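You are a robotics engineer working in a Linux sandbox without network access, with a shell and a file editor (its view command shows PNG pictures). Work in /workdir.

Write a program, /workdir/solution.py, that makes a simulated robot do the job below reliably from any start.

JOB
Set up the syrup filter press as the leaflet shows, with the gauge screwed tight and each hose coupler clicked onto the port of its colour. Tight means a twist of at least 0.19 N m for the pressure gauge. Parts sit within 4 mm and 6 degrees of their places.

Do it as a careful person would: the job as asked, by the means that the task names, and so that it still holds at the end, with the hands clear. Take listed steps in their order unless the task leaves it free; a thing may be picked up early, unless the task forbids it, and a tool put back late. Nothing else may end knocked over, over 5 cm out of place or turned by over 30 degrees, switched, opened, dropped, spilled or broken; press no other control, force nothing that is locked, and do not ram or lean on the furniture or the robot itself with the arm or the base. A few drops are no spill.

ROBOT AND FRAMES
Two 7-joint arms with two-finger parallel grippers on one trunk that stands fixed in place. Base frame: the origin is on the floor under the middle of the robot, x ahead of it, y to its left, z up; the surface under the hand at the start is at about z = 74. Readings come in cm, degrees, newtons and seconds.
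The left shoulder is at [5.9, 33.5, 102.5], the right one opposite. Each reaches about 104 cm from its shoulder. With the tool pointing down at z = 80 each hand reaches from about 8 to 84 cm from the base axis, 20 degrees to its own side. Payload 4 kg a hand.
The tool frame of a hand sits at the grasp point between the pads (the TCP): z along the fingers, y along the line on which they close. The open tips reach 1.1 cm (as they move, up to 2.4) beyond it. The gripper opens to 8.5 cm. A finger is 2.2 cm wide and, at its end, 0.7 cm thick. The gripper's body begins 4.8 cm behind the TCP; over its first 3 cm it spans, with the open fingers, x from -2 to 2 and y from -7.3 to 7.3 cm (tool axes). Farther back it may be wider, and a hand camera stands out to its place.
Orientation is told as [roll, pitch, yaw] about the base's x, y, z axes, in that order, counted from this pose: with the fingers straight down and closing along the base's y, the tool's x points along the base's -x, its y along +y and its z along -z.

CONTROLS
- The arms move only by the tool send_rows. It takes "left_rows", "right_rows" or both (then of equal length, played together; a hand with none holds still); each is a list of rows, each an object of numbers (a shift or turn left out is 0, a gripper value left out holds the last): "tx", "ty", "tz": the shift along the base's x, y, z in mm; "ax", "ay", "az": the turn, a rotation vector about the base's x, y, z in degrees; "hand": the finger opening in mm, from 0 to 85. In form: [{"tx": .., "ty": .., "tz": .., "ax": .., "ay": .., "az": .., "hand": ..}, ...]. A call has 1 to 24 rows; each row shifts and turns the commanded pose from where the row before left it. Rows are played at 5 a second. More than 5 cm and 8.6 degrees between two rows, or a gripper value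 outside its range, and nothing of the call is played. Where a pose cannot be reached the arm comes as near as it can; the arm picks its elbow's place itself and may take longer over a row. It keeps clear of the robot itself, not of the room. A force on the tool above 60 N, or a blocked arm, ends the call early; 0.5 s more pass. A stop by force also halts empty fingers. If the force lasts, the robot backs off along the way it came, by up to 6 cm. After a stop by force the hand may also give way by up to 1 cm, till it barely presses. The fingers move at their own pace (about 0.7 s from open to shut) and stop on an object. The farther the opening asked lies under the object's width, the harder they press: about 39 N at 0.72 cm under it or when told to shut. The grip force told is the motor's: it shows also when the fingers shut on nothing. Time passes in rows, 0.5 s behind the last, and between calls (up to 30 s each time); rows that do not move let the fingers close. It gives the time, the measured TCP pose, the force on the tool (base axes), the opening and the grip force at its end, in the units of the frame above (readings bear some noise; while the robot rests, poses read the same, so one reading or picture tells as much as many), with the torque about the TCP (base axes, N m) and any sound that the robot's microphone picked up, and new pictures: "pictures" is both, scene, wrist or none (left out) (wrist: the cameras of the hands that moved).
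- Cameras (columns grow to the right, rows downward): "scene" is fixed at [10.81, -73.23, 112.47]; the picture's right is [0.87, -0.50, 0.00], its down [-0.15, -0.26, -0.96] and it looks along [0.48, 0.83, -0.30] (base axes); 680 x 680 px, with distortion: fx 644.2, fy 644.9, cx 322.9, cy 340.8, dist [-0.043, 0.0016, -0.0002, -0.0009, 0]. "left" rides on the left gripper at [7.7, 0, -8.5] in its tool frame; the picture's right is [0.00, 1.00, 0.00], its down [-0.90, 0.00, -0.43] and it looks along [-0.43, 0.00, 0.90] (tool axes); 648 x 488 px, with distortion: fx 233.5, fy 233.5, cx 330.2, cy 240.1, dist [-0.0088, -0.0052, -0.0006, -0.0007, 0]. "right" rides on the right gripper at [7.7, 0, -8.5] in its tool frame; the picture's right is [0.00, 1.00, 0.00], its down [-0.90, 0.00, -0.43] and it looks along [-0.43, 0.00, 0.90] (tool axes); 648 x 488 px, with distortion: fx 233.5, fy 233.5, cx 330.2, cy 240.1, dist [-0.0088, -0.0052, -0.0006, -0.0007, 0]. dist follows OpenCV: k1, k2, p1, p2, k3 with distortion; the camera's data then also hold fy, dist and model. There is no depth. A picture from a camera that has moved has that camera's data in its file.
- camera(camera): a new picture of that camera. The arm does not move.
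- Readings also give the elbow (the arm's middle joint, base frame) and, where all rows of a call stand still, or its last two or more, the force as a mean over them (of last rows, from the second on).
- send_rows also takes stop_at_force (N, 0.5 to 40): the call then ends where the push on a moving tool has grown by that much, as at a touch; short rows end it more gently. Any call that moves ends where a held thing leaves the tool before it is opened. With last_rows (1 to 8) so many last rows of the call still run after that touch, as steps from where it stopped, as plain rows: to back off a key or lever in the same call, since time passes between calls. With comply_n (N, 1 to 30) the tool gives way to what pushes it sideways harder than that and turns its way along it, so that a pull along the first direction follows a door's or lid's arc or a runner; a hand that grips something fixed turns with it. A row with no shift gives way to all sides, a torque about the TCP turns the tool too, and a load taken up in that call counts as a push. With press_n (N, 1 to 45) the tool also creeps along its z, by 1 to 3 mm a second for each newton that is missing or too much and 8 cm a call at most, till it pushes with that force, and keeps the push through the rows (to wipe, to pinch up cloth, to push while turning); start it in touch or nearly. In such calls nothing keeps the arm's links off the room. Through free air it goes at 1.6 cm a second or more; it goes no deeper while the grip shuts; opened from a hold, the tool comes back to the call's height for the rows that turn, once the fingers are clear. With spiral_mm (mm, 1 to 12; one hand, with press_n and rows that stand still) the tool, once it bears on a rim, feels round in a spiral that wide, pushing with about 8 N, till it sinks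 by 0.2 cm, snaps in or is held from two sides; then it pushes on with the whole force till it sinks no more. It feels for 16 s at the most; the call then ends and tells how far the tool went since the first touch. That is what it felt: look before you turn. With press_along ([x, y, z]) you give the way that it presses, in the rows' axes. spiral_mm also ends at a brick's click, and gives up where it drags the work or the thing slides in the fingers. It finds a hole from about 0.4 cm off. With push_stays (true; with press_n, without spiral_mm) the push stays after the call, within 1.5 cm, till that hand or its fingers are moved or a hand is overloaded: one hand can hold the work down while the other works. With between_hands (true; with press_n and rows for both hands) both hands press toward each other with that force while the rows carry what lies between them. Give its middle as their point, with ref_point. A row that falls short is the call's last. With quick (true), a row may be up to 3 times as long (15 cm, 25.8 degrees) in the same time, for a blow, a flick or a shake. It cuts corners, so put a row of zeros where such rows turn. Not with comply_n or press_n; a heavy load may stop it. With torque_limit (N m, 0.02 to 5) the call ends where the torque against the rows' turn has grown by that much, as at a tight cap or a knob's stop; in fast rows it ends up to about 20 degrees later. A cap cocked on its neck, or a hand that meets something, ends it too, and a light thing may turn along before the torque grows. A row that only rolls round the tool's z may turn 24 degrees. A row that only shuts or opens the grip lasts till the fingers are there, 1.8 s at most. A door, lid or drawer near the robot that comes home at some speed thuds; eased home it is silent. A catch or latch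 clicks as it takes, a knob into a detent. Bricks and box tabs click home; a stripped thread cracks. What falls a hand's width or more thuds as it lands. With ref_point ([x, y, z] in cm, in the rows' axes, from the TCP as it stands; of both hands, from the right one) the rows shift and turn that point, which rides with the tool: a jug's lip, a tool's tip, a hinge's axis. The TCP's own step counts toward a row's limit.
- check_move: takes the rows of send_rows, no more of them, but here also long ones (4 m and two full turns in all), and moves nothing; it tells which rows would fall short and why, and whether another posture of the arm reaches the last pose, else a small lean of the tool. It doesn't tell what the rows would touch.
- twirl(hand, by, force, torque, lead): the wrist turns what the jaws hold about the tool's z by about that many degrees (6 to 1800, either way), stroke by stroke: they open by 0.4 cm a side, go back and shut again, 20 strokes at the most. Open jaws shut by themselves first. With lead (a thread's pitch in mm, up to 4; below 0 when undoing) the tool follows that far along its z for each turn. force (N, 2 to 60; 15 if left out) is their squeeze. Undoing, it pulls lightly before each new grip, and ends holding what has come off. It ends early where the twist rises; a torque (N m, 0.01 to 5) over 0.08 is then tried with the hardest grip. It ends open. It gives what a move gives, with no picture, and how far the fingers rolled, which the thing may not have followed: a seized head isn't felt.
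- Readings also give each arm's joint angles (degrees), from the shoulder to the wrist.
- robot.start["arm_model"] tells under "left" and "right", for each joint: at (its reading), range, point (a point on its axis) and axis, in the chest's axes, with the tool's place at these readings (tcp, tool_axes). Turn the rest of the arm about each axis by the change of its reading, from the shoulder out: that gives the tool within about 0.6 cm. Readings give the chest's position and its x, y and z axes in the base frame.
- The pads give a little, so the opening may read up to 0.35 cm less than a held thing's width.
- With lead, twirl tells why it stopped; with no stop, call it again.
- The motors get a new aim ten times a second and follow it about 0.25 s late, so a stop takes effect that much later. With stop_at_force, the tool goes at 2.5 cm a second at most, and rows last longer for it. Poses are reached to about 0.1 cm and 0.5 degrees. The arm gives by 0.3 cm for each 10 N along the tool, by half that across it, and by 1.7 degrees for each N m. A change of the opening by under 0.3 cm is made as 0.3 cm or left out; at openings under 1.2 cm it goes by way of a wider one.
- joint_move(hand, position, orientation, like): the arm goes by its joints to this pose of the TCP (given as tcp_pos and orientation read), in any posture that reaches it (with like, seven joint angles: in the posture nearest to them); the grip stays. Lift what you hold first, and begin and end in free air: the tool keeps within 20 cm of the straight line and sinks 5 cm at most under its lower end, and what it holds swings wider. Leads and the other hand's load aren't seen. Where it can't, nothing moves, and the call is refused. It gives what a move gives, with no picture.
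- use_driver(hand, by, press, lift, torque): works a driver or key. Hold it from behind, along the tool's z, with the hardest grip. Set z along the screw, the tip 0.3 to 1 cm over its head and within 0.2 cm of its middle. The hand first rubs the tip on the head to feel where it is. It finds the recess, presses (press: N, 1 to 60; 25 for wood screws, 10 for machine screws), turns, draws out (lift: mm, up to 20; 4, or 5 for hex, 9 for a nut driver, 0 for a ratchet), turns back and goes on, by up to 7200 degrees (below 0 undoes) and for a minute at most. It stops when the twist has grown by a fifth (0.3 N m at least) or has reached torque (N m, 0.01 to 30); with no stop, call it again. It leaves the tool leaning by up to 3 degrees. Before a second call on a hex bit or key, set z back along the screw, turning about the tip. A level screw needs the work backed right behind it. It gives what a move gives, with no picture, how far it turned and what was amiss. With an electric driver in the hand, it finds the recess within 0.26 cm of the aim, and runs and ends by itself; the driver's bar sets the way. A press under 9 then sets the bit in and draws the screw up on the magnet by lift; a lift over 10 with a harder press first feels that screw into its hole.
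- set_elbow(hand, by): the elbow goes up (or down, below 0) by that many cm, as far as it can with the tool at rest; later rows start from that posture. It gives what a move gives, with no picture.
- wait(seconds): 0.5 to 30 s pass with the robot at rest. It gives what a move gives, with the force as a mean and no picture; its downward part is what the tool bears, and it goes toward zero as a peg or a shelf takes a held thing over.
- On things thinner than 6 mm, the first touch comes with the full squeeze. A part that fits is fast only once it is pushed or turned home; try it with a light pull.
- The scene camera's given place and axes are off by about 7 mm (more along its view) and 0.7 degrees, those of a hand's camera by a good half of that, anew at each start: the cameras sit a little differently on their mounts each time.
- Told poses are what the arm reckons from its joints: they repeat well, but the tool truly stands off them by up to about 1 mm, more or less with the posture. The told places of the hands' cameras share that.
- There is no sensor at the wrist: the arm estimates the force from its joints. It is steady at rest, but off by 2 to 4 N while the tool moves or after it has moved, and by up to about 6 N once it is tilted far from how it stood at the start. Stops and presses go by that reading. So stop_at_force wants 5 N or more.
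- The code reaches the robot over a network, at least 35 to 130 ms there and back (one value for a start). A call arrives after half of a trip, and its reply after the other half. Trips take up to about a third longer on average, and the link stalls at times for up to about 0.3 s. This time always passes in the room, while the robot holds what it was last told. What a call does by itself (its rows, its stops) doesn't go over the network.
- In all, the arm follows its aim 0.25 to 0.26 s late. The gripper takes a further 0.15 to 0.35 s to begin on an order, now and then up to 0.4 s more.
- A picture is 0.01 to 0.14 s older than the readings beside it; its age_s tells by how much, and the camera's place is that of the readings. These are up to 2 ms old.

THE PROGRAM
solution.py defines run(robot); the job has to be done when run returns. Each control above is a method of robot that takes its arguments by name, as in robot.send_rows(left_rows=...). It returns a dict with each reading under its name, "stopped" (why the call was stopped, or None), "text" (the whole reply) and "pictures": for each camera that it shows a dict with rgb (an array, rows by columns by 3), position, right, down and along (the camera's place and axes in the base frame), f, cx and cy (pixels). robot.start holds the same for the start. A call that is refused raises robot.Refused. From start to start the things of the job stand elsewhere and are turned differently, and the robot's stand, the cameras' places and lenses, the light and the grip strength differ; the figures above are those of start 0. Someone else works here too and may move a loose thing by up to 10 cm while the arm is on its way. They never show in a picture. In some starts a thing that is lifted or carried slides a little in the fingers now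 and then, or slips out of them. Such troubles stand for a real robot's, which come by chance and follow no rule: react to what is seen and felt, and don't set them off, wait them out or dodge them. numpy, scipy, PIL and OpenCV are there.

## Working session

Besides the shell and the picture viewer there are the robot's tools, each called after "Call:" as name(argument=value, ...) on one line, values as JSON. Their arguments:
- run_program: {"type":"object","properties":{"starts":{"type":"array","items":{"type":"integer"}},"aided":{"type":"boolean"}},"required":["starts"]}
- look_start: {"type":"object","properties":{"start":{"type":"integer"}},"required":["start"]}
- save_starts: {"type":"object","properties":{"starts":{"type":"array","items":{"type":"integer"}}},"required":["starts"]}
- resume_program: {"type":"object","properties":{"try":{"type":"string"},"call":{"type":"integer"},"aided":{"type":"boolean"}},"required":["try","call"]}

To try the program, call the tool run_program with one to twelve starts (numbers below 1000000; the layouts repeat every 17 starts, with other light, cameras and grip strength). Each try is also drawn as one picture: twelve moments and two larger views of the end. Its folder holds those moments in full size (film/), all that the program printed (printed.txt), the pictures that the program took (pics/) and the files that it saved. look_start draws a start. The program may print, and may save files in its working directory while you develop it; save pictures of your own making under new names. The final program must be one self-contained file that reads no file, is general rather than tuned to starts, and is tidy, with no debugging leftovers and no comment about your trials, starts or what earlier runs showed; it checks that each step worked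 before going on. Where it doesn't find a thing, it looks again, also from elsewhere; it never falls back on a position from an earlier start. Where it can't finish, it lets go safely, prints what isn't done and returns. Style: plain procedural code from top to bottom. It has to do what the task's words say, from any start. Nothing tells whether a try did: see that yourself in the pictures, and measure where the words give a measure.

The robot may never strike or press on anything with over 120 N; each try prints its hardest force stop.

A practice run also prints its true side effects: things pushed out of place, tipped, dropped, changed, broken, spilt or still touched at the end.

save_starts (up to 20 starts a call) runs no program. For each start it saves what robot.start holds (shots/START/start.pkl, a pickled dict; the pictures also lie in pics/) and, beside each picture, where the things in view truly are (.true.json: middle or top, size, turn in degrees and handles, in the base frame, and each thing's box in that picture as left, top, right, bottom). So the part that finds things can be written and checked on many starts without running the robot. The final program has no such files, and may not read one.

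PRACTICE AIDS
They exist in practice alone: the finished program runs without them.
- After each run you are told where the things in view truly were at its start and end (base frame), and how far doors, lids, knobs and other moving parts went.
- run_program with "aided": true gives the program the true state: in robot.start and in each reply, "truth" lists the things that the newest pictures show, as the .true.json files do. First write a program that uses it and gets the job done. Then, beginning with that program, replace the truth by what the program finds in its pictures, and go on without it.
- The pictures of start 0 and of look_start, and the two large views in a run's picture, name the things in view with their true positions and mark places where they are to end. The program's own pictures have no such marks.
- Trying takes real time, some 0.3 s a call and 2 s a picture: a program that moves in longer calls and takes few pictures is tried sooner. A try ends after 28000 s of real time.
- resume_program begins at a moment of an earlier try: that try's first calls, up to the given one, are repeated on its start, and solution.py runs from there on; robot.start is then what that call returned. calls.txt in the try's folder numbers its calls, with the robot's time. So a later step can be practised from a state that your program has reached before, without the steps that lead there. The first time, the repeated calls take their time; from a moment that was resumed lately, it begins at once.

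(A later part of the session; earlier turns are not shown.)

```bash
cd /workdir && cat src/a_base.py src/b_vision.py
```

```text
"""Sets up the syrup filter press: plates, wedge, hose couplers, pressure gauge.

Things are found by fitting their outlines to the pictures of the hand cameras.
Grips and ways are chosen by testing reach and clearance against those shapes.
Lengths are in cm, angles in degrees; a pose is a 4 x 4 matrix in the base frame.
"""
from functools import lru_cache
from heapq import heapify, heappop, heappush
from itertools import islice, product
from types import SimpleNamespace as Record

import cv2
import numpy as np
from numpy.linalg import inv, norm
from scipy import ndimage
from scipy.optimize import differential_evolution
from scipy.spatial import ConvexHull
from scipy.spatial.transform import Rotation

S = Record()  # all that is known during one run; filled in by begin()

HANDS = ("left", "right")
SIDE = {"left": 1, "right": -1}
OTHER = {"left": "right", "right": "left"}
UP = np.array([0.0, 0.0, 1.0])
FINGERS_DOWN = np.diag([-1.0, 1.0, -1.0, 1.0])
TABLE_HEIGHT = 74.0


# ---------------------------------------------------------------- poses

def frame(at=(0, 0, 0), yaw=0.0, pitch=0.0, roll=0.0):
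    pose = np.eye(4)
    pose[:3, :3] = Rotation.from_euler("xyz", [roll, pitch, yaw], degrees=True).as_matrix()
    pose[:3, 3] = at
    return pose


def apply(pose, points):
    return np.asarray(points, float) @ pose[:3, :3].T + pose[:3, 3]


def shifted(pose, by):
    pose = pose.copy()
    pose[..., :3, 3] += by
    return pose


def turned(pose, vector, pivot):
    turn = np.eye(4)
    turn[:3, :3] = Rotation.from_rotvec(vector, degrees=True).as_matrix()
    turn[:3, 3] = pivot - turn[:3, :3] @ pivot
    return turn @ pose


def backed(tool, by):
    return shifted(tool, -by * tool[..., :3, 2])


def difference(start, end):
    """The shift and the rotation vector that lead from one pose to another."""
    turn = Rotation.from_matrix(end[:3, :3] @ start[:3, :3].T).as_rotvec(degrees=True)
    return end[:3, 3] - start[:3, 3], turn


def heading(vector):
    return np.degrees(np.arctan2(vector[1], vector[0]))


def lean(pose):
    return np.degrees(np.arccos(np.clip(pose[2, 2], -1, 1)))


def wrap(angle):
    return (angle + 180) % 360 - 180


def unit(vectors):
    return vectors / (norm(vectors, axis=-1, keepdims=True) + 1e-9)


def span(reach, step):
    count = int(round(reach / step))
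    return np.arange(-count, count + 1) * step


# ---------------------------------------------------------------- shapes
# The stand's x runs from its head block to its tail wall; a plate's x goes through
# its thickness. Each origin lies in the middle of the underside, with z up.

STACK = ("frame", "waffle", "frame", "waffle", "frame", "waffle", "frame", "end plate", "wedge")
THICK = {"frame": 2.0, "waffle": 1.2, "end plate": 1.6, "wedge": 2.4}
TALL = {"frame": 11.6, "waffle": 13.0, "end plate": 13.0, "wedge": 14.4}
COLOUR = {"frame": "blue", "waffle": "white", "end plate": "dark", "wedge": "yellow",
          "red coupler": "red", "green coupler": "green", "gauge": "white"}
COUPLERS = ("red coupler", "green coupler")
FITTINGS = (*COUPLERS, "gauge")
RACKS = {"frame rack": ("end plate", "frame", "frame", "frame", "frame"),
         "waffle rack": ("waffle", "waffle", "waffle", "wedge")}
TAB_WIDTH, EAR_LOW, EAR_TOP, SLOT_FLOOR = 3.0, 8.1, 9.4, 0.8
HEAD_FACE, TAIL_FACE, RAIL_TOP = -5.73, 10.25, 10.1
PLATE_SEAT = RAIL_TOP - EAR_LOW
PORT_X, PORT_Y, PORT_SEAT, PORT_TOP = -10.35, 5.2, 11.4, 12.6
PIPE_SEAT, PIPE_TOP = 26.2, 27.0
COUPLER_RADIUS, COUPLER_LENGTH, BARB_WIDTH = 1.14, 4.6, 1.15
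GAUGE_WIDTH, DIAL = 4.15, 3.09
SIDEWAYS = 77.5  # a plate's lean when it stands on an ear and a corner
LEAFLET_ON_PLINTH = frame((0, 0, 8.55), pitch=29.8)
UNSEEN, SMOOTH, SHARP = range(3)  # which edges of a solid show: none, its silhouette, or all


def box(x, y, z, drawn=SHARP):
    """A solid: middle, half sizes, whether it is round, which of its edges show."""
    limits = np.array([v if np.ndim(v) else (-v, v) for v in (x, y, z)], float)
    return np.r_[limits.mean(1), abs(limits[:, 1] - limits[:, 0]) / 2, 0, drawn]


def drum(x, y, radius, z, drawn=SHARP):
    return np.array([x, y, np.mean(z), radius, radius, (z[1] - z[0]) / 2, 1, drawn])


def ring(x, y, z, radius):
    angles = np.radians(np.arange(0, 360, 45))
    return [(x + radius * np.cos(a), y + radius * np.sin(a), z) for a in angles]


def slots(rack):
    return [np.array([5.0 * i - 2.5 * (len(RACKS[rack]) - 1), 0, SLOT_FLOOR])
            for i in range(len(RACKS[rack]))]


def holder_solids(rack):
    half = 2.5 * len(RACKS[rack]) + 0.4
    cuts = [slot[0] + side * (THICK[kind] / 2 + 0.15)
            for slot, kind in zip(slots(rack), RACKS[rack]) for side in (-1, 1)]
    walls = np.reshape([-half, *cuts, half], (-1, 2))
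    return [box(half, 6, (0, SLOT_FLOOR))] + [box(wall, 6, (SLOT_FLOOR, 5)) for wall in walls]


@lru_cache(None)
def solids(kind):
    if kind in THICK:
        half = THICK[kind] / 2
        rows = [box(half, 7.2, (EAR_LOW, EAR_TOP)), box(half, TAB_WIDTH / 2, (EAR_TOP, TALL[kind]))]
        if kind == "frame":
            rows += [box(half, 5.45, z) for z in ((0.3, 1.3), (6.9, EAR_LOW))]
            rows += [box(half, (4.2 * side, 5.45 * side), (1.3, 6.9)) for side in (-1, 1)]
        elif kind == "wedge":
            rows += [box(half, 5.45, (4.5, EAR_LOW)), box(half, 5.45, (3.0, 4.5), UNSEEN)]
        else:
            rows += [box(half, 5.45, (0.3, EAR_LOW))]
        rows += [box(0.5, 5.0, (0, 3.0 if kind == "wedge" else 0.3), UNSEEN)]
    elif kind in COUPLERS:
        rows = [drum(0, 0, 1.14, (0, 2.38), SMOOTH), drum(0, 0, 0.8, (2.38, 2.78), SMOOTH),
                drum(0, 0, 0.55, (2.78, 4.6))]
    elif kind == "gauge":
        rows = [drum(0, 0, 1.1, (0, 1.35), SMOOTH), drum(0, 0, 2.1, (1.35, 3.03)),
                drum(0, 0, 1.95, (2.9, DIAL))]
    elif kind == "stand":
        rows = [box(12.85, 8, (0, 1.4)), box((-12.22, -5.83), 6.9, (1.4, 11.2)),
                box((10.3, 12.1), 6.9, (1.4, 10.8)), drum(PORT_X, 0, 0.71, (11.2, PIPE_SEAT)),
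                drum(PORT_X, 0, 0.45, (PIPE_SEAT, PIPE_TOP))]
        for side in (-1, 1):
            rows += [box((-5.83, 10.3), (5.66 * side, 6.52 * side), (8.9, RAIL_TOP)),
                     drum(PORT_X, PORT_Y * side, 1.49, (11.2, PORT_SEAT)),
                     drum(PORT_X, PORT_Y * side, 0.52, (PORT_SEAT, PORT_TOP))]
    elif kind in RACKS:
        rows = holder_solids(kind)
        for slot, plate in zip(slots(kind), RACKS[kind]):
            rows += list(solids(plate) + np.r_[slot, np.zeros(5)])
    elif kind == "pad rim":
        rows = [box((1.08, 1.1), 0.26, (-2.73, 0.7))]
    elif kind == "leaflet":
        rows = [box((0, 0.1), 21, (0, 30.0)), box((0.1, 8), 21, (0, 30.0), UNSEEN)]
    elif kind == "plinth":
        rows = [box((-0.7, 19.7), 24.9, (0, 8.0)), box((8, 19), 21, (8.0, 20), UNSEEN)]
    else:
        rows = holder_solids(kind.replace("holder", "rack"))
    return np.array(rows)


@lru_cache(None)
def marks(kind):
    """Points on a thing's surface, by the colour they should show."""
    if kind in THICK:
        half = THICK[kind] / 2
        points = [(0, y, EAR_TOP) for y in (-6.5, -4.5, -2.5, 2.5, 4.5, 6.5)] + [(0, 0, TALL[kind])]
        points += [(x, y, z) for x in (-half, half)
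                   for y, z in ((0, 10.5), (-6, 8.8), (6, 8.8), (-4.9, 6), (4.9, 6))]
        found = {COLOUR[kind]: points}
    elif kind in COUPLERS:
        found = {COLOUR[kind]: [p for z in (0.4, 1.2, 2.0) for p in ring(0, 0, z, 1.14)]}
    elif kind == "gauge":
        found = {"white": ring(0, 0, DIAL, 0.6) + ring(0, 0, DIAL, 1.4)}
    elif kind == "stand":
        found = {"red": ring(PORT_X, -PORT_Y, PORT_SEAT, 1.0),
                 "green": ring(PORT_X, PORT_Y, PORT_SEAT, 1.0)}
    elif kind == "leaflet":
        found = {"white": [(0, y, z) for y in (-20, -10, 0, 10, 20) for z in (1, 8, 15, 22, 29)]}
    else:
        found = {}
        for slot, plate in zip(slots(kind), RACKS[kind]) if kind in RACKS else ():
            found.setdefault(COLOUR[plate], []).extend(marks(plate)[COLOUR[plate]][:7] + slot)
    return {colour: np.array(points, float) for colour, points in found.items()}


def tip_reach(opening):
    """How far the finger tips stand beyond the TCP."""
    return np.sqrt(5.7 ** 2 - (opening / 2 - 0.6) ** 2) - 3.3


def finger_solids(opening):
    gap, tip = opening / 2, tip_reach(opening)
    halves = [(1.1, (gap, gap + 0.72), (tip - 3.75, tip)), (0.8, (gap + 0.72, gap + 1.45), (tip - 4.4, tip - 0.6))]
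    return np.array([box(x, side * np.array(y), z) for x, y, z in halves for side in (-1, 1)])


def link_solids(opening):
    """The bars that carry the fingers, each as a chain of small blocks."""
    gap, tip = opening / 2, tip_reach(opening)
    swing = np.arcsin((0.6 - gap) / 5.7) + 0.58
    knuckle = (3.06 + 3.17 * np.cos(swing), 3.17 * np.sin(swing) - 8.35)
    inner, outer = (gap + 0.75, tip - 4.45), (gap + 2.55, tip - 5.1)
    bars = [(1.85, inner, (1.32, -7.75), 7), (1.35, outer, knuckle, 7), (1.35, knuckle, (3.06, -8.35), 4),
            (0.8, inner, outer, 3)]
    return np.array([box(x, (side * y - 0.55, side * y + 0.55), (z - 0.55, z + 0.55))
                     for x, one, two, count in bars for y, z in np.linspace(one, two, count) for side in (-1, 1)])


def palm_solids():
    """The gripper's body with the camera and its bracket."""
    return np.array([box(2.0, 3.7, (-10, -7.6)), box(2.0, 2.0, (-7.6, -5.0)), drum(0, 0, 3.8, (-22, -10)),
                     box((-5.4, -3), 1.75, (-12, -8.2)), box((3.5, 7.5), 4.7, (-16.4, -14)),
                     box((3.7, 7), 0.6, (-12.5, -10)), box((6.5, 9.8), 1.3, (-11.4, -8.2))])


def thing(kind, pose):
    """slot and source are where it first and last rested, seen whether its pose is confirmed, done whether it is installed."""
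    return Record(kind=kind, pose=pose, solids=solids(kind), slot=pose, source=pose,
                  seen=False, done=False, fell=False, threaded=False, misses=0, snags=0)


def gather(things):
    """All solids of some things, each with its own axes and middle in the base frame."""
    rows = np.vstack([t.solids for t in things])
    return Record(axes=np.array([t.pose[:3, :3] for t in things for _ in t.solids]),
                  middle=np.vstack([apply(t.pose, t.solids[:, :3]) for t in things]),
                  half=rows[:, 3:6], round=rows[:, 6] > 0)


def distance(world, points, within=8.0):
    """From each point to the nearest solid (below zero inside), told up to a limit."""
    nearest = np.full(len(points), float(within))
    extent = np.einsum("mij,mj->mi", abs(world.axes), world.half) + within
    close = ((world.middle + extent > points.min(0)) & (world.middle - extent < points.max(0))).all(1)
    for axes, middle, half, is_round in zip(world.axes[close], world.middle[close], world.half[close],
                                            world.round[close]):
        offset = points - middle
        near = np.flatnonzero(np.einsum("ij,ij->i", offset, offset) < (norm(half) + within) ** 2)
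        if len(near):
            local = axes.T @ offset[near].T
            if is_round:
                out = np.array([np.hypot(local[0], local[1]) - half[0], abs(local[2]) - half[2]])
            else:
                out = abs(local) - half[:, None]
            gap = np.sqrt((np.maximum(out, 0) ** 2).sum(0)) + np.minimum(out.max(0), 0)
            nearest[near] = np.minimum(nearest[near], gap)
    return nearest


def first_hit(world, eye, points):
    """Where the ray from the eye through each point first meets a solid; 1 is at the point."""
    scale = world.axes / np.maximum(world.half - 0.03, 0.01)[:, None, :]
    start = np.einsum("mi,mij->jm", eye - world.middle, scale)[..., None]
    ray = scale.transpose(2, 0, 1) @ (points - eye).T + 1e-9
    one, two = (-1 - start) / ray, (1 - start) / ray
    enter, leave = np.minimum(one, two), np.maximum(one, two)
    if world.round.any():
        s, r = start[:2, world.round], ray[:2, world.round]
        a, b = (r * r).sum(0), (r * s).sum(0)
        root = np.sqrt(np.maximum(b * b - a * ((s * s).sum(0) - 1), 0))
        enter[:2, world.round], leave[:2, world.round] = (-b - root) / a, (-b + root) / a
    enter, leave = enter.max(0), leave.min(0)
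    return np.where((enter < leave) & (leave > 0), enter, np.inf).min(0)


def hidden(world, eye, points):
    return first_hit(world, eye, points) < 1


def others(*left_out):
    return [t for t in S.things if not any(t is one for one in left_out)]


# ---------------------------------------------------------------- seeing

def make_view(hand, reply):
    picture = reply["pictures"][hand]
    lens = np.array([[picture["f"], 0, picture["cx"]],
                     [0, picture.get("fy", picture["f"]), picture["cy"]], [0, 0, 1]], float)
    rgb = np.asarray(picture["rgb"], np.float32)
    grid = cv2.initUndistortRectifyMap(lens, np.array(picture.get("dist", np.zeros(5)), float),
                                       None, lens, rgb.shape[1::-1], cv2.CV_32FC1)
    rgb = cv2.remap(rgb, *grid, cv2.INTER_CUBIC, borderMode=cv2.BORDER_REPLICATE)
    pose = frame(picture["position"])
    axes = np.column_stack([picture[axis] for axis in ("right", "down", "along")])
    pose[:3, :3] = Rotation.from_matrix(axes).as_matrix()
    opening = reply[hand + "_grip_width"]
    gripper = np.vstack([finger_solids(opening), link_solids(opening), palm_solids()[:2]])
    gripper[:, 3:6] += 0.15
    return Record(hand=hand, told=pose, lens=lens, maps={},
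                  rgb=np.clip(cv2.GaussianBlur(rgb, (0, 0), 0.6), 0, 255),
                  gripper=Record(pose=tool_pose(hand, reply), solids=gripper))


def camera_pose(view):
    return view.told @ S.mount[view.hand]


def projection(view):
    return view.lens @ inv(camera_pose(view))[:3]


def ramp(value, low, high):
    return np.clip((value - low) / (high - low), 0, 1)


def colour_map(view, colour, slack=0):
    """How much each pixel, or one within the slack, looks like a colour."""
    if (colour, slack) not in view.maps:
        hue, vivid, light = cv2.split(cv2.cvtColor(view.rgb / 255, cv2.COLOR_RGB2HSV))
        tint = vivid * light / (light + 0.35)
        if colour == "white":
            match = ramp(vivid, 0.36, 0.22) * ramp(light, 0.35, 0.55)
        elif colour == "dark":
            match = ramp(tint, 0.26, 0.18) * ramp(light, 0.85, 0.6) * (1 - colour_map(view, "blue"))
        elif colour == "steel":
            match = ramp(tint, 0.25, 0.13)
        else:
            middle, width, least = {"red": (0, 15, 0.3), "green": (125, 50, 0.14), "blue": (215, 25, 0.2),
                                    "yellow": (50, 12, 0.5), "brass": (48, 13, 0.45)}[colour]
            match = (ramp(abs(wrap(hue - middle)), width + 3, width - 3)
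                     * ramp(vivid, least * 0.7, least * 1.2) * ramp(light, 0.06, 0.14))
        view.maps[colour, slack] = cv2.dilate(match, np.ones((2 * slack + 1,) * 2, np.uint8))
    return view.maps[colour, slack]


def edge_map(view, blur):
< truncated lines 349-371 >
...                   for nudge in (first - second, second - first, first + second)]
            line = line[~(filled[0] | filled[1]) | filled[2]]
            edges.append(np.c_[line, np.tile(axes[axis], (len(line), 1))])
    return np.vstack(edges)


def drum_edges(solid, eye, step):
    """Points and directions along the rims of a drum, and along its flanks as an eye sees them."""
    middle, half, edges = solid[:3], solid[3:6], []
    angles = np.linspace(0, 2 * np.pi, max(12, int(8 * half[0] / step)), endpoint=False)
    out, eye = np.c_[np.cos(angles), np.sin(angles), 0 * angles], eye - middle
    for end in (-1, 1):
        shown = (solid[7] == SHARP) | ((out @ eye > half[0]) != (end * eye[2] > half[2]))
        edges.append(np.c_[middle + half * (out + end * UP), -out[:, 1], out[:, 0], 0 * angles][shown])
    along = np.linspace(-1, 1, int(3 * half[2] / step) + 3)[1:-1, None]
    for side in (-1, 1) if norm(eye[:2]) > half[0] and half[2] > 0.25 else ():
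        angle = np.radians(heading(eye)) + side * np.arccos(half[0] / norm(eye[:2]))
        flank = middle + half * ([np.cos(angle), np.sin(angle), 0] + along * UP)
        edges.append(np.c_[flank, np.tile(UP, (len(flank), 1))])
    return np.vstack(edges)


def outline(item, eye, step):
    """Edge points and directions of a thing, in the base frame."""
    eye = apply(inv(item.pose), eye)
    edges = np.vstack([box_edges(item.kind, step), *[drum_edges(row, eye, step) for row in item.solids if row[6] * row[7]]])
    return apply(item.pose, edges[:, :3]), edges[:, 3:] @ item.pose[:3, :3].T


def pixels(matrix, points):
    rays = points @ matrix[:, :3].T + matrix[:, 3]
    return rays[:, :2] / np.maximum(rays[:, 2:], 0.01)


def in_sight(view, points, world):
    at = pixels(projection(view), points)
    seen = ((at > 6) & (at < np.array(view.rgb.shape[1::-1]) - 7)).all(1)
    seen[seen] = ~hidden(world, camera_pose(view)[:3, 3], points[seen])
    return seen


def seen_edges(view, item, world, step):
    """The visible edge points of a thing, their pixels and their normals in the picture."""
    points, directions = outline(item, camera_pose(view)[:3, 3], step)
    seen = in_sight(view, points, world)
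    points, matrix = points[seen], projection(view)
    at = pixels(matrix, points)
    along = unit(pixels(matrix, points + 0.01 * directions[seen]) - at)
    return points, at, along[:, ::-1] * [-1, 1]


def sample_step(item):
    return 0.25 if item.kind in (*FITTINGS, "pad rim") else 0.4 if item.kind in THICK else 0.7


def look_up(image, matrix, points, shifts):
    """Values of an image under points, for each shift of them."""
    rays = (points @ matrix[:, :3].T + matrix[:, 3]).T.astype(np.float32)
    rays = rays[:, None, :] + (matrix[:, :3] @ shifts.T).astype(np.float32)[:, :, None]
    column, row = (rays[:2] / np.maximum(rays[2], 0.1) + 0.5).astype(np.int32)
    return image[row.clip(0, image.shape[0] - 1), column.clip(0, image.shape[1] - 1)]


def agreement(found, normals):
    return (found @ (normals[:, 0] - 1j * normals[:, 1]) ** 2).real


NO_SHIFT = np.zeros((1, 3))


def edge_votes(item, views, shifts=NO_SHIFT, blur=0.5):
    """How many points of a thing's outline lie on like edges, for each shift, and how many are in sight."""
    votes, count = np.zeros(len(shifts)), 0
    for view in views:
        world = gather(others(item) + [item, view.gripper])
        points, _, normals = seen_edges(view, item, world, sample_step(item) * (2 if blur > 1 else 1))
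        votes += agreement(look_up(edge_map(view, blur), projection(view), points, shifts), normals)
        count += len(points)
    return votes, count


def evidence(item, views, shifts=NO_SHIFT, blur=0.5):
    """Compares poses of one thing: each edge found counts for a pose, each one missing against it."""
    votes, count = edge_votes(item, views, shifts, blur)
    return votes - 0.1 * count


def edge_share(item, views, shifts=NO_SHIFT, blur=0.5):
    votes, count = edge_votes(item, views, shifts, blur)
    return np.maximum(votes, 0) / (count + 8)


def colour_share(item, views, shifts=NO_SHIFT, blur=0.5):
    share = np.ones(len(shifts))
    worlds = [gather(others(item) + [item, view.gripper]) for view in views]
    for colour, spots in marks(item.kind).items():
        spots, total, count = apply(item.pose, spots), 0.25, 0.5
        for view, world in zip(views, worlds):
            seen = spots[in_sight(view, spots, world)]
            total += look_up(colour_map(view, colour, int(blur)), projection(view), seen, shifts).sum(1)
            count += len(seen)
        share *= ramp(total / count, 0, 0.7) ** (1 / len(marks(item.kind)))
    return share


def spill(item, views, shifts=NO_SHIFT):
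    """The share of a coupler's near surroundings that show its colour; none where its pose is right."""
    if item.kind not in COUPLERS:
        return np.zeros(len(shifts))
    halo = apply(item.pose, skin([drum(0, 0, 1.45, (-0.3, 2.7)), drum(0, 0, 0.8, (2.7, 3.1))], 0.6))
    total, count = 0, 1
    for view in views:
        eye = camera_pose(view)[:3, 3]
        body = gather([Record(pose=item.pose, solids=item.solids[:2] + [0, 0, 0, 0.15, 0.15, 0.15, 0, 0])])
        beside = halo[~hidden(body, eye, 2 * halo - eye)]
        total += look_up(colour_map(view, COLOUR[item.kind]), projection(view), beside, shifts).sum(1)
        count += len(beside)
    return total / count


def brass_share(item, views):
    """The share of a coupler's barb that shows brass; it tells the two ends apart."""
    if item.kind not in COUPLERS:
        return 1.0
    barb = apply(item.pose, [point for z in (3.4, 3.9, 4.4) for point in ring(0, 0, z, 0.35)])
    return np.mean([look_up(colour_map(view, "brass"), projection(view), barb, NO_SHIFT) for view in views])


def likeness(item, views, shifts=NO_SHIFT, blur=0.5):
    """How strongly the edges and colours in the views speak for a thing's pose, for each shift."""
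    return (np.maximum(evidence(item, views, shifts, blur), 0) * colour_share(item, views, shifts, blur)
            * (1 - spill(item, views, shifts)) ** 4)


def likeness_if_free(item, views, shifts=NO_SHIFT, blur=0.5):
    """The likeness, or none where the thing would lie inside of another one."""
    core = apply(item.pose, item.solids[:, :3]) + shifts[:, None]
    room = distance(gather(others(item)), core.reshape(-1, 3), 2.0).reshape(len(shifts), -1)
    return likeness(item, views, shifts, blur) * (room > 0.4 * item.solids[:, 3:6].min(1)).all(1)


def best_pose(item, views, poses, shifts, blur, measure=likeness):
    """Puts a thing at the best of some poses and shifts."""
    best = (-np.inf, item.pose)
    for item.pose in poses:
        score = measure(item, views, shifts, blur)
        if score.max() > best[0]:
            best = (score.max(), shifted(item.pose, shifts[score.argmax()]))
    item.pose = best[1]


def level_shifts(reach, step):
    return np.array(list(product(span(reach, step), span(reach, step), [0.0])))


def find_edges(view, at, normals, reach):
    """How far along each normal the picture has an edge, and how clear it is."""
    if reach > 4:
        jumps = level_shifts(reach, 1)[:, :2]
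        edges = edge_map(view, 1.0)
        column, row = (at + jumps[:, None]).round().astype(int).transpose(2, 0, 1)
        found = edges[row.clip(0, edges.shape[0] - 1), column.clip(0, edges.shape[1] - 1)]
        jump = jumps[agreement(found, normals).argmax()]
        offset, weight = find_edges(view, at + jump, normals, 3)
        return offset + normals @ jump, weight
    steps = span(reach + 1, 0.5)
    profile = 0
    for aside in (-1, 0, 1):
        line = (at + aside * normals[:, ::-1] * [-1, 1])[:, None] + steps[:, None] * normals[:, None]
        profile = profile + cv2.remap(view.rgb, line.astype(np.float32), None, cv2.INTER_CUBIC,
                                      borderMode=cv2.BORDER_REPLICATE) / 3
    slope = norm(profile[:, 2:] - profile[:, :-2], axis=2)
    before, middle, after = slope[:, :-2], slope[:, 1:-1], slope[:, 2:]
    merit = (middle > before) * (middle >= after) * np.sqrt(middle) * np.exp(-(steps[2:-2] / reach) ** 2)
    best = np.arange(len(at)), merit.argmax(1)
    a, b, c = before[best], middle[best], after[best]
    offset = steps[2:-2][best[1]] + np.clip(0.25 * (a - c) / (a - 2 * b + c - 1e-6), -0.5, 0.5)
    return offset, ramp(b, 5, 30) * (merit[best] > 0)


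def pad_rims(view):
    """The light rims of the open hand's pads; they show how its camera sits."""
    return [thing("pad rim", view.gripper.pose @ frame((0, 4.69 * side, 0))) for side in (-1, 1)]


def refine(items, views, spread, reaches=(4, 3, 2, 1.5), axes=None, calibrate=()):
    """Fits poses, and the mounts of some hands' cameras, to the edges in the views.

    spread tells how far the three shifts and three turns may be off, in the given
    frame or else along the base's axes about the thing's origin.
    """
    firmness = 1 / np.r_[np.tile(np.maximum(spread, 1e-4), len(items)), [0.5] * 6 * len(calibrate)] ** 2
    moved = np.zeros(len(firmness))
    for reach in reaches:
        blocks, errors, weights = [], [], []
        bases = [frame(item.pose[:3, 3]) if axes is None else axes for item in items]
        for view in views:
            world = gather(others(*items) + items + [view.gripper])
            targets = [(item, world, [(n, bases[n], 1)]) for n, item in enumerate(items)]
            camera = []
            if view.hand in calibrate:
                targets += [(rim, gather([rim]), []) for rim in pad_rims(view) if reach < 10]
                camera = [(len(items) + calibrate.index(view.hand), camera_pose(view), -1)]
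            for item, blockers, columns in targets:
                points, at, normals = seen_edges(view, item, blockers, sample_step(item))
                if len(points) == 0:
                    continue
                matrix = projection(view)
                depth = points @ matrix[2, :3] + matrix[2, 3]
                slope = (normals @ matrix[:2, :3] - np.outer((normals * at).sum(1), matrix[2, :3])) / depth[:, None]
                block = np.zeros((len(points), len(firmness)))
                for column, base, sign in columns + camera:
                    twist = np.radians(np.cross(points - base[:3, 3], slope))
                    block[:, 6 * column:6 * column + 6] = sign * np.c_[slope @ base[:3, :3], twist @ base[:3, :3]]
                error, weight = find_edges(view, at, normals, reach)
                blocks.append(block)
                errors.append(error)
                weights.append(weight / 3)
        if not blocks:
            return
        block, error, weight = np.vstack(blocks), np.concatenate(errors), np.concatenate(weights)
        change = np.zeros(len(firmness))
        for _ in range(6):
            trust = weight / (1 + ((error - block @ change) / (0.3 * reach)) ** 2)
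            change = np.linalg.solve(block.T @ (block * trust[:, None]) + np.diag(firmness),
                                     block.T @ (trust * error) - firmness * moved)
        moved += change
        change = change.reshape(-1, 2, 3)
        for item, base, (shift, turn) in zip(items, bases, change):
            item.pose = shifted(turned(item.pose, base[:3, :3] @ turn, base[:3, 3]), base[:3, :3] @ shift)
        for hand, (shift, turn) in zip(calibrate, change[len(items):]):
            S.mount[hand] = S.mount[hand] @ turned(frame(shift), turn, shift)


def colour_spots(views, colour, height, size, count):
    """Places at a height over the table where the views show a patch of a colour."""
    (x, y), (deep, wide) = (S.stand.pose[:2, 3], (32, 68)) if S.stand else ((58, 0), (42, 110))
    xs, ys = x + span(deep, 0.5), y + span(wide, 0.5)
    grid = np.stack(np.meshgrid(xs, ys, [S.table + height], indexing="ij"), -1).reshape(-1, 3)
    total, looks = np.zeros(len(grid)), np.full(len(grid), 0.5)
    for view in views:
        seen = in_sight(view, grid, gather([view.gripper]))
        match = look_up(colour_map(view, colour, 1), projection(view), grid, np.zeros((1, 3)))[0] * seen
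        taken = np.flatnonzero(match > 0.1)
        seen[taken] = in_sight(view, grid[taken], gather(S.things + [view.gripper]))
        total += match * seen
        looks += seen
    plan = (total / looks).reshape(len(xs), len(ys))
    plan = cv2.GaussianBlur(plan, (0, 0), 0.7 * size) - 0.7 * cv2.GaussianBlur(plan, (0, 0), 2 * size)
    peaks = np.flatnonzero((plan == cv2.dilate(plan, np.ones((7, 7), np.uint8))) & (plan > 0.02))
    return grid[peaks[np.argsort(-plan.ravel()[peaks])[:count]]]


def search(kind, views, seeds, resting, reach, yaws):
    """Yields a shape's best fit about each seed point; resting is its pose with the seed as origin."""
    step, blur, measure = (0.25, 1.0, likeness_if_free) if kind in FITTINGS else (0.5, 2.0, likeness)
    for seed in seeds:
        item = thing(kind, np.eye(4))
        best_pose(item, views, [frame(seed, yaw) @ resting for yaw in yaws], level_shifts(reach, step), blur, measure)
        poses = [turned(item.pose, yaw * UP, seed) for yaw in span(6, 1.5)]
        best_pose(item, views, poses, level_shifts(0.8, 0.2), 1.0, measure)
        if kind in RACKS:
            alike = [item.pose @ frame((x, 0, 0), yaw) for x, yaw in product(span(10, 5), (0, 180))]
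            best_pose(item, views, alike, level_shifts(0.4, 0.2), 0.5)
        refine([item], views, (0.5, 0.5, 0, 0, 0, 5), (3, 2))
        item.likeness = measure(item, views)[0]
        item.score = edge_share(item, views)[0] * colour_share(item, views)[0]
        yield item


def detect(kind, views):
    """The likeliest place of a thing that rests on the table and is not yet known."""
    around = np.arange(0, 360, 6)
    if kind == "stand":
        reds, greens = (colour_spots(views, colour, PORT_SEAT, 3, 5) for colour in ("red", "green"))
        tries = [([red], frame((-PORT_X, PORT_Y, -PORT_SEAT)), 1.5, heading(green - red) - 90 + span(15, 3))
                 for red, green in product(reds, greens) if abs(norm(green - red) - 2 * PORT_Y) < 2.5]
    elif kind == "frame rack":
        tries = [(colour_spots(views, "blue", 10, 10, 2), frame((-2.5, 0, -10)), 6, around)]
    elif kind == "waffle rack":
        tries = [(colour_spots(views, "yellow", 10, 6, 3), frame((-7.5, 0, -10)), 5, around)]
    elif kind == "leaflet":
        tries = [([S.stand.pose[:3, 3] + [15, 0, 0]], LEAFLET_ON_PLINTH, 12, span(21, 3))]
    elif kind == "gauge":
        tries = [(colour_spots(views, "white", DIAL, 4, 8), frame((0, 0, -DIAL)), 1.5, [0])]
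    else:
        seeds = colour_spots(views, COLOUR[kind], 1.15, 2.5, 3)
        tries = [(seeds, frame((-1.3, 0, 0), pitch=90), 1.25, yaws) for yaws in np.split(np.arange(0, 360, 10), 3)]
        tries.append((seeds, frame((0, 0, -1.15)), 1.25, [0]))
    found = [item for one in tries for item in search(kind, views, *one)]
    return max(found, key=lambda item: item.likeness * item.score * (0.4 + brass_share(item, views)), default=None)
```

```bash
cd /workdir && cat > final.sh <<'E'
#!/bin/bash
cd /workdir
cat src/a_base.py src/b_vision.py src/b_wsearch.py src/c_arm.py src/d_plan.py src/e_steps.py src/f_steps.py | grep -v '# DEV' > solution.py
python -m py_compile solution.py && python lint.py
E
chmod +x final.sh
cat > lint.py <<'E'
import ast, builtins, re, symtable, collections
src = open('solution.py').read(); tree = ast.parse(src)
for n, l in enumerate(src.split('\n'), 1):
    if len(l) > 120: print('long', n, len(l), l)
    if l != l.rstrip(): print('trail', n)
top = symtable.symtable(src, 's', 'exec')
defined = {s.get_name() for s in top.get_symbols() if s.is_assigned() or s.is_imported() or s.is_namespace()}
def walk(t):
    for s in t.get_symbols():
        if s.is_global() and s.is_referenced() and s.get_name() not in defined and not hasattr(builtins, s.get_name()): print('undefined', t.get_name(), s.get_name())
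    for c in t.get_children(): walk(c)
walk(top)
loads = collections.Counter(n.id for n in ast.walk(tree) if isinstance(n, ast.Name) and isinstance(n.ctx, ast.Load))
print('unused globals', [d for d in defined if not loads[d]])
for f in ast.walk(tree):
    if isinstance(f, ast.FunctionDef):
        l = {n.id for n in ast.walk(f) if isinstance(n, ast.Name) and isinstance(n.ctx, ast.Load)}
        s = {n.id for n in ast.walk(f) if isinstance(n, ast.Name) and isinstance(n.ctx, ast.Store)} | {a.arg for a in f.args.args}
        u = [x for x in s - l if x != '_']
        if u: print('unused local', f.name, u)
al = collections.Counter(n.attr for n in ast.walk(tree) if isinstance(n, ast.Attribute) and isinstance(n.ctx, ast.Load))
st = {n.attr for n in ast.walk(tree) if isinstance(n, ast.Attribute) and isinstance(n.ctx, ast.Store)} | {k.arg for n in ast.walk(tree) if isinstance(n, ast.Call) and getattr(n.func, 'id', '') == 'Record' for k in n.keywords}
print('attrs never read', [a for a in st if a and not al[a]])
sl = {n.attr for n in ast.walk(tree) if isinstance(n, ast.Attribute) and getattr(n.value, 'id', '') == 'S' and isinstance(n.ctx, ast.Load)}
ss = {n.attr for n in ast.walk(tree) if isinstance(n, ast.Attribute) and getattr(n.value, 'id', '') == 'S' and isinstance(n.ctx, ast.Store)}
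print('S read never set', sl - ss, 'S set never read', ss - sl)
names = collections.Counter(n.name for n in tree.body if isinstance(n, ast.FunctionDef)); print('dups', [k for k, v in names.items() if v > 1])
lines = src.split('\n')
for n, l in enumerate(lines):
    if re.match(r'(def |class |@|# ---)', l) and n > 2 and not lines[n-1].startswith(('@', '#')):
        b = 0
        while lines[n-1-b] == '': b += 1
        if b != 2 and not lines[n-1-b].startswith('#'): print('blank', n+1, b, l)
if '\n\n\n\n' in src: print('too many blanks')
print(len(lines), 'lines; prints:'); [print('  ', n+1, l.strip()) for n, l in enumerate(lines) if 'print(' in l]
E
./final.sh
```

```text
long 238 127     """slot and source are where it first and last rested, seen whether its pose is confirmed, done whether it is installed."""
long 396 124     edges = np.vstack([box_edges(item.kind, step), *[drum_edges(row, eye, step) for row in item.solids if row[6] * row[7]]])
long 683 127             rows += [np.r_[middle + half * (out + end * UP), 0.35 * half * around, unit(out + end * UP), 1, solid[7] == SHARP],
long 701 122     return Record(faces={str(colour): (points[colours == colour], normals[colours == colour]) for colour in set(colours)},
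long 703 126                   middle=points.mean(0), hull=np.vstack([(points - 0.5 * unit(normals))[:15], rim[ConvexHull(rim).vertices]]))
long 736 121     pixel = tuple((line + 0.5).clip(0, size - 1).astype(np.int32) for line, size in zip((row, column), view.depth.shape))
long 1004 121     height, outside = np.maximum(places[..., 2] - S.table, 3), off_table(places.reshape(-1, 3)).reshape(places.shape[:3])
long 1559 122     for hand in sorted(HANDS, key=lambda hand: norm(S.shoulder[hand] - target) + 0.3 * norm(S.aim[hand][:3, 3] - target)):
unused globals ['force_on', 'run', 'COUPLER_LENGTH']
unused local install ['go']
attrs never read []
S read never set set() S set never read set()
dups []
2206 lines; prints:
   2205 print("Not done: " + ", ".join(to_do) if to_do else "The press is set up.")
```

```bash
cd /workdir && cat src/e_steps.py
```

```text
# ---------------------------------------------------------------- looking round

LOOKOUTS = (44, 24, 0), (54, 17, 0), (40, 36, 25), (34, 20, 0)  # how far ahead and aside, and how far turned out
LIKELY = 0.2


def begin(robot):
    vars(S).clear()
    S.robot, S.reply, S.things, S.stack, S.table = robot, robot.start, [], [], TABLE_HEIGHT
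    chest = frame(robot.start["chest position"])
    chest[:3, :3] = np.transpose(robot.start["chest axes"])
    S.shoulder = {hand: apply(chest, (6.0, 33.3 * SIDE[hand], 0)) for hand in HANDS}
    S.aim = {hand: tool_pose(hand) for hand in HANDS}
    S.mount = {hand: np.eye(4) for hand in HANDS}  # DEV
    S.stand, S.parking, S.fitted, S.events, S.eyes = None, {}, [], set(), []
    S.random = np.random.default_rng(0)


def travel_to_any(hand, tools, costs, opening=None):
    """Goes to the cheapest of some tool poses that is free and can be reached."""
    swing = norm(posture(hand, tools).joints - posture(hand, S.aim[hand]).joints, axis=1)
    costs = costs + effort(hand, tools[:, None]) + swing / 600
    order = [n for n in np.argsort(costs) if np.isfinite(costs[n])]
    world = surroundings()
    free = (n for n in order if clearance(hand, tools[n:n + 1], 8.5, world)[0] > 2.5)
    return any(travel(hand, tools[n], opening) for n in islice(free, 3))


@lru_cache(None)
def attitudes():
    """Tool poses at the origin in many orientations, and the tilt of each."""
    choices = [(0, 0)] + list(product((15, 30, 45, 60), range(0, 360, 30)))
    tools = [frame(yaw=toward, pitch=tilt) @ frame(yaw=turn - toward) @ FINGERS_DOWN
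             for tilt, toward in choices for turn in range(0, 360, 30)]
    return np.array(tools), np.repeat([tilt for tilt, _ in choices], 12)


def park(hand, clear_of=None):
    """Takes a hand up and out to its own side, away from the stand and from a place."""
    middle = S.stand.pose[1, 3]
    wide = clear_of is not None and SIDE[hand] * (clear_of[1] - middle) > 14
    if hand in S.parking and norm(S.aim[hand][:3, 3] - S.parking[hand].place) < 1 and S.parking[hand].wide >= wide:
        return True
    tools, tilts = attitudes()
    places = [(32, middle + SIDE[hand] * aside, S.table + 36) for aside in range(76 if wide else 44, 20, -8)]
    costs = np.concatenate([tilts / 60 + 0.4 * n for n in range(len(places))])
    if not travel_to_any(hand, np.vstack([shifted(tools, place) for place in places]), costs):
        return False
    S.parking[hand] = Record(place=S.aim[hand][:3, 3], wide=wide)
    return True


def view_of(hand, target, reach, turn=None):
    """A picture of a place from about some distance, or None.

    turn is the yaw wished for the hand; the picture is to differ from the last few.
    """
    tools, tilts = attitudes()
    tools = shifted(tools, target - tools[:, :3, :3] @ (3 - 0.1 * reach, 0, reach))
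    world, eyes = surroundings(), tools[:, :3] @ (7.7, 0, -8.5, 1)
    costs = tilts / 80 + [2.0 * (first_hit(world, eye, target[None])[0] < 0.8) for eye in eyes]
    if turn is not None:
        costs += abs(wrap(heading(tools[:, :3, 1].T) - 90 - turn)) / 60
    for eye in S.eyes[-4:]:
        costs += ramp(norm(eyes - eye, axis=1), 16, 4)
    park(OTHER[hand], target)
    if not travel_to_any(hand, tools, costs, 8.5):
        return None
    view = look(hand)
    S.eyes.append(view.told[:3, 3])
    return view


def look_at(target, reach, views):
    """Adds a picture of a place to some views, by the hand on its side if it can; tells whether it did."""
    for hand in sorted(HANDS, key=lambda hand: norm(S.shoulder[hand] - target) + 0.3 * norm(S.aim[hand][:3, 3] - target)):
        view = view_of(hand, target, reach)
        if view:
            views.append(view)
            return True
    return False


def fit_leaflet(views):
    """Fits the leaflet together with the plinth that it stands on."""
    pair, shifts = [t for t in S.things if t.kind in ("leaflet", "plinth")], level_shifts(2.5, 0.25)
    best = shifts[sum(evidence(item, views, shifts, 1.0) for item in pair).argmax()]
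    for item in pair:
        item.pose = shifted(item.pose, best)
    refine(pair, views, (0.4, 0.4, 0, 0, 0, 1.5), (3, 2, 1.5))


def find_press(views):
    """Finds the stand and the two racks and calibrates the cameras by them; tells whether all three fit."""
    S.things, S.mount = [], {hand: np.eye(4) for hand in HANDS}
    for kind in ("stand", *RACKS):
        S.things += filter(None, [detect(kind, views)])
    if len(S.things) < 3:
        return False
    refine(S.things, views, (0.7, 0.7, 0, 0, 0, 3), (14, 10, 8, 5, 3, 2, 1.5), calibrate=HANDS)
    report('first', S.things, views)  # DEV
    return all(edge_share(item, views)[0] > 0.45 and colour_share(item, views)[0] > 0.5 for item in S.things)


def survey():
    """Looks from high up, from place after place, till the things of the job are found; tells whether they are."""
    views = [make_view(hand, S.reply) for hand in HANDS]
    middle = np.mean([S.aim[hand][1, 3] for hand in HANDS]) + 7
    for ahead, aside, yaw in LOOKOUTS:
        for hand in HANDS:
            place = ahead, middle + aside * SIDE[hand], S.table + HIGH
            rise_high(hand)
            swing_to(hand, frame(place, 180 + yaw * SIDE[hand], 26) @ FINGERS_DOWN)
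        views = views[-4:] + [look(hand) for hand in HANDS]
        if find_press(views):
            break
    else:
        return False
    S.stand, *racks = S.things
    leaflet = detect("leaflet", views)
    S.things += [leaflet, thing("plinth", leaflet.pose @ inv(LEAFLET_ON_PLINTH))]
    for hand, rack in zip(HANDS[::-1], sorted(racks, key=lambda rack: rack.pose[1, 3])):
        views += filter(None, [view_of(hand, rack.pose[:3, 3] + 16 * UP, 9, -90 * SIDE[hand])])
    refine([S.stand, *racks], views, (0.7, 0.7, 0, 0, 0, 3), (8, 5, 3, 2, 1.5, 1.5), calibrate=HANDS)
    fit_leaflet(views)
    report('second', S.things, views)  # DEV
    S.things = others(*racks)
    for rack in racks:
        S.things.append(thing(rack.kind.replace("rack", "holder"), rack.pose))
        S.things += [thing(kind, rack.pose @ frame(slot)) for kind, slot in zip(RACKS[rack.kind], slots(rack.kind))]
    for item in S.things:
        item.seen = True
    for kind in FITTINGS:
        part = detect(kind, views)
        report('glimpse', [part] if part else [], views)  # DEV
        if part and part.score > LIKELY:
            S.things.append(part)
    corners = np.vstack([apply(t.pose, skin(t.solids, 30)) for t in S.things])
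    S.ground = cv2.convexHull(corners[:, :2].astype(np.float32))
    return True


def with_riders(base):
    """A thing and the parts that rest on it."""
    solid = gather([base])
    raised = [t for t in S.things if t.kind in COLOUR and apply(t.pose, 2 * UP)[2] > S.table + 2.4]
    return [base] + [t for t in raised if room_for(solid, t.pose[None], skin(t.solids, 0.7))[0] < 0.5]


def follow_if_moved(base, views):
    """Tells whether the stand or a holder is as known; if not, searches for it together with what rests on it."""
    def share():
        votes, counts = zip(*[edge_votes(item, views) for item in group])
        return np.sum(votes) / sum(counts) if sum(counts) > 120 else np.nan

    def place(poses):
        for item, pose in zip(group, poses):
            item.pose = pose

    group = with_riders(base)
    known = best = np.array([item.pose for item in group])
    as_known = share()
    base.seen |= as_known > 0.3
    if not as_known < 0.15:
        return True
    for reach, step, blur in ((11, 0.5, 2.0), (1.6, 0.2, 1.0), (0.3, 0.1, 0.5)):
        shifts, fits = level_shifts(reach, step), []
        for yaw in span(3 * reach, 4 * step):
            poses = turned(best, yaw * UP, best[0, :3, 3])
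            place(poses)
            scores = sum(evidence(item, views, shifts, blur) for item in group)
            fits.append((scores.max(), shifted(poses, shifts[scores.argmax()])))
        best = max(fits, key=lambda fit: fit[0])[1]
    place(best)
    print('MOVED', base.kind, round(as_known, 2), round(share(), 2), *difference(known[0], best[0]))  # DEV
    base.seen = share() > 0.33
    if not base.seen:
        place(known)
    return base.seen and norm(difference(known[0], best[0])[0]) < 0.5


def all_in_place(views):
    """Whether the stand and the holders are where they were, as far as some views show them."""
    return all([follow_if_moved(base, views) for base in S.things if base.kind.endswith(("stand", "holder"))])


def overviews(near):
    """Places to look at: one where a thing was last, then others all round the stand."""
    places = [S.stand.pose[:3, 3] + (ahead, aside, 0) for ahead, aside in product((-12, 8), (0, -20, 20, -42, 42))]
    return [np.r_[place[:2], S.table + 8] for place in sorted([near, *places], key=lambda place: norm(place - near))]


def find_on_table(part, views):
    """A coupler or the upright gauge on the table, confirmed from close by, or None."""
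    guess = detect(part.kind, views)
    report('found', [guess] if guess else [], views)  # DEV
    if guess and guess.score > LIKELY and look_at(apply(guess.pose, 2 * UP), 10, views):
        guess = detect(part.kind, views[-2:])
        if guess and guess.score > LIKELY and track(guess, views[-1]):
            return guess
    return None


def find_fallen(part, views, least, refuted):
    """A part in any pose, confirmed from two sides with at least some share of its edges, or None.

    A small part that stays just where it was guessed needs fewer edges. Places that a
    close look does not confirm are added to the refuted ones.
    """
    large, guess = part.kind in THICK, locate(part, views, refuted)
    for _ in range(3):
        report('guess', [guess], views)  # DEV
        if guess.score < LIKELY:
            break
        close, guess.source = [], part.source
        S.things.append(guess)
        for _ in range(2):
            look_at(guess.place, 18 if large else 10, close)
        S.things = others(guess)
        fit = locate(guess, views[-2:] + close if large or len(close) < 2 else close)
        report('located', [fit], close)  # DEV
        moved = norm(fit.place - guess.place)
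        steady = not large and moved < 0.4 and lean(inv(guess.pose) @ fit.pose) < 10 and fit.score > 0.3
        clear = close and is_seen(fit, close) and (steady or fit.score > (LIKELY if part.kind in COUPLERS else least))
        if clear and moved < (3 if large else 1.5):
            return fit
        refuted.append(guess.place)
        if not clear:
            break
        guess = fit
    return None


def find(part):
    """Looks from place after place till a loose part and the stand are both seen; tells whether they are."""
    views, refuted = [], []
    if not part.seen:
        S.things = others(part)
    as_laid_out = part.kind in COUPLERS or (part.kind == "gauge" and not part.fell and lean(part.pose) < 10)
    for place in overviews((S.stand if part.seen else part).pose[:3, 3]):
        if not look_at(place, 22, views):
            continue
        all_in_place(views[-3:])
        found = not part.seen and as_laid_out and find_on_table(part, views[-3:])
        if not (found or part.seen) and len(views) > 2:
            found = find_fallen(part, views[-4:], 0.56 - 0.02 * len(views), refuted)
        if found:
            part.pose, part.seen = found.pose, True
            S.things.append(part)
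        if part.seen and S.stand.seen:
            return True
    return False
```

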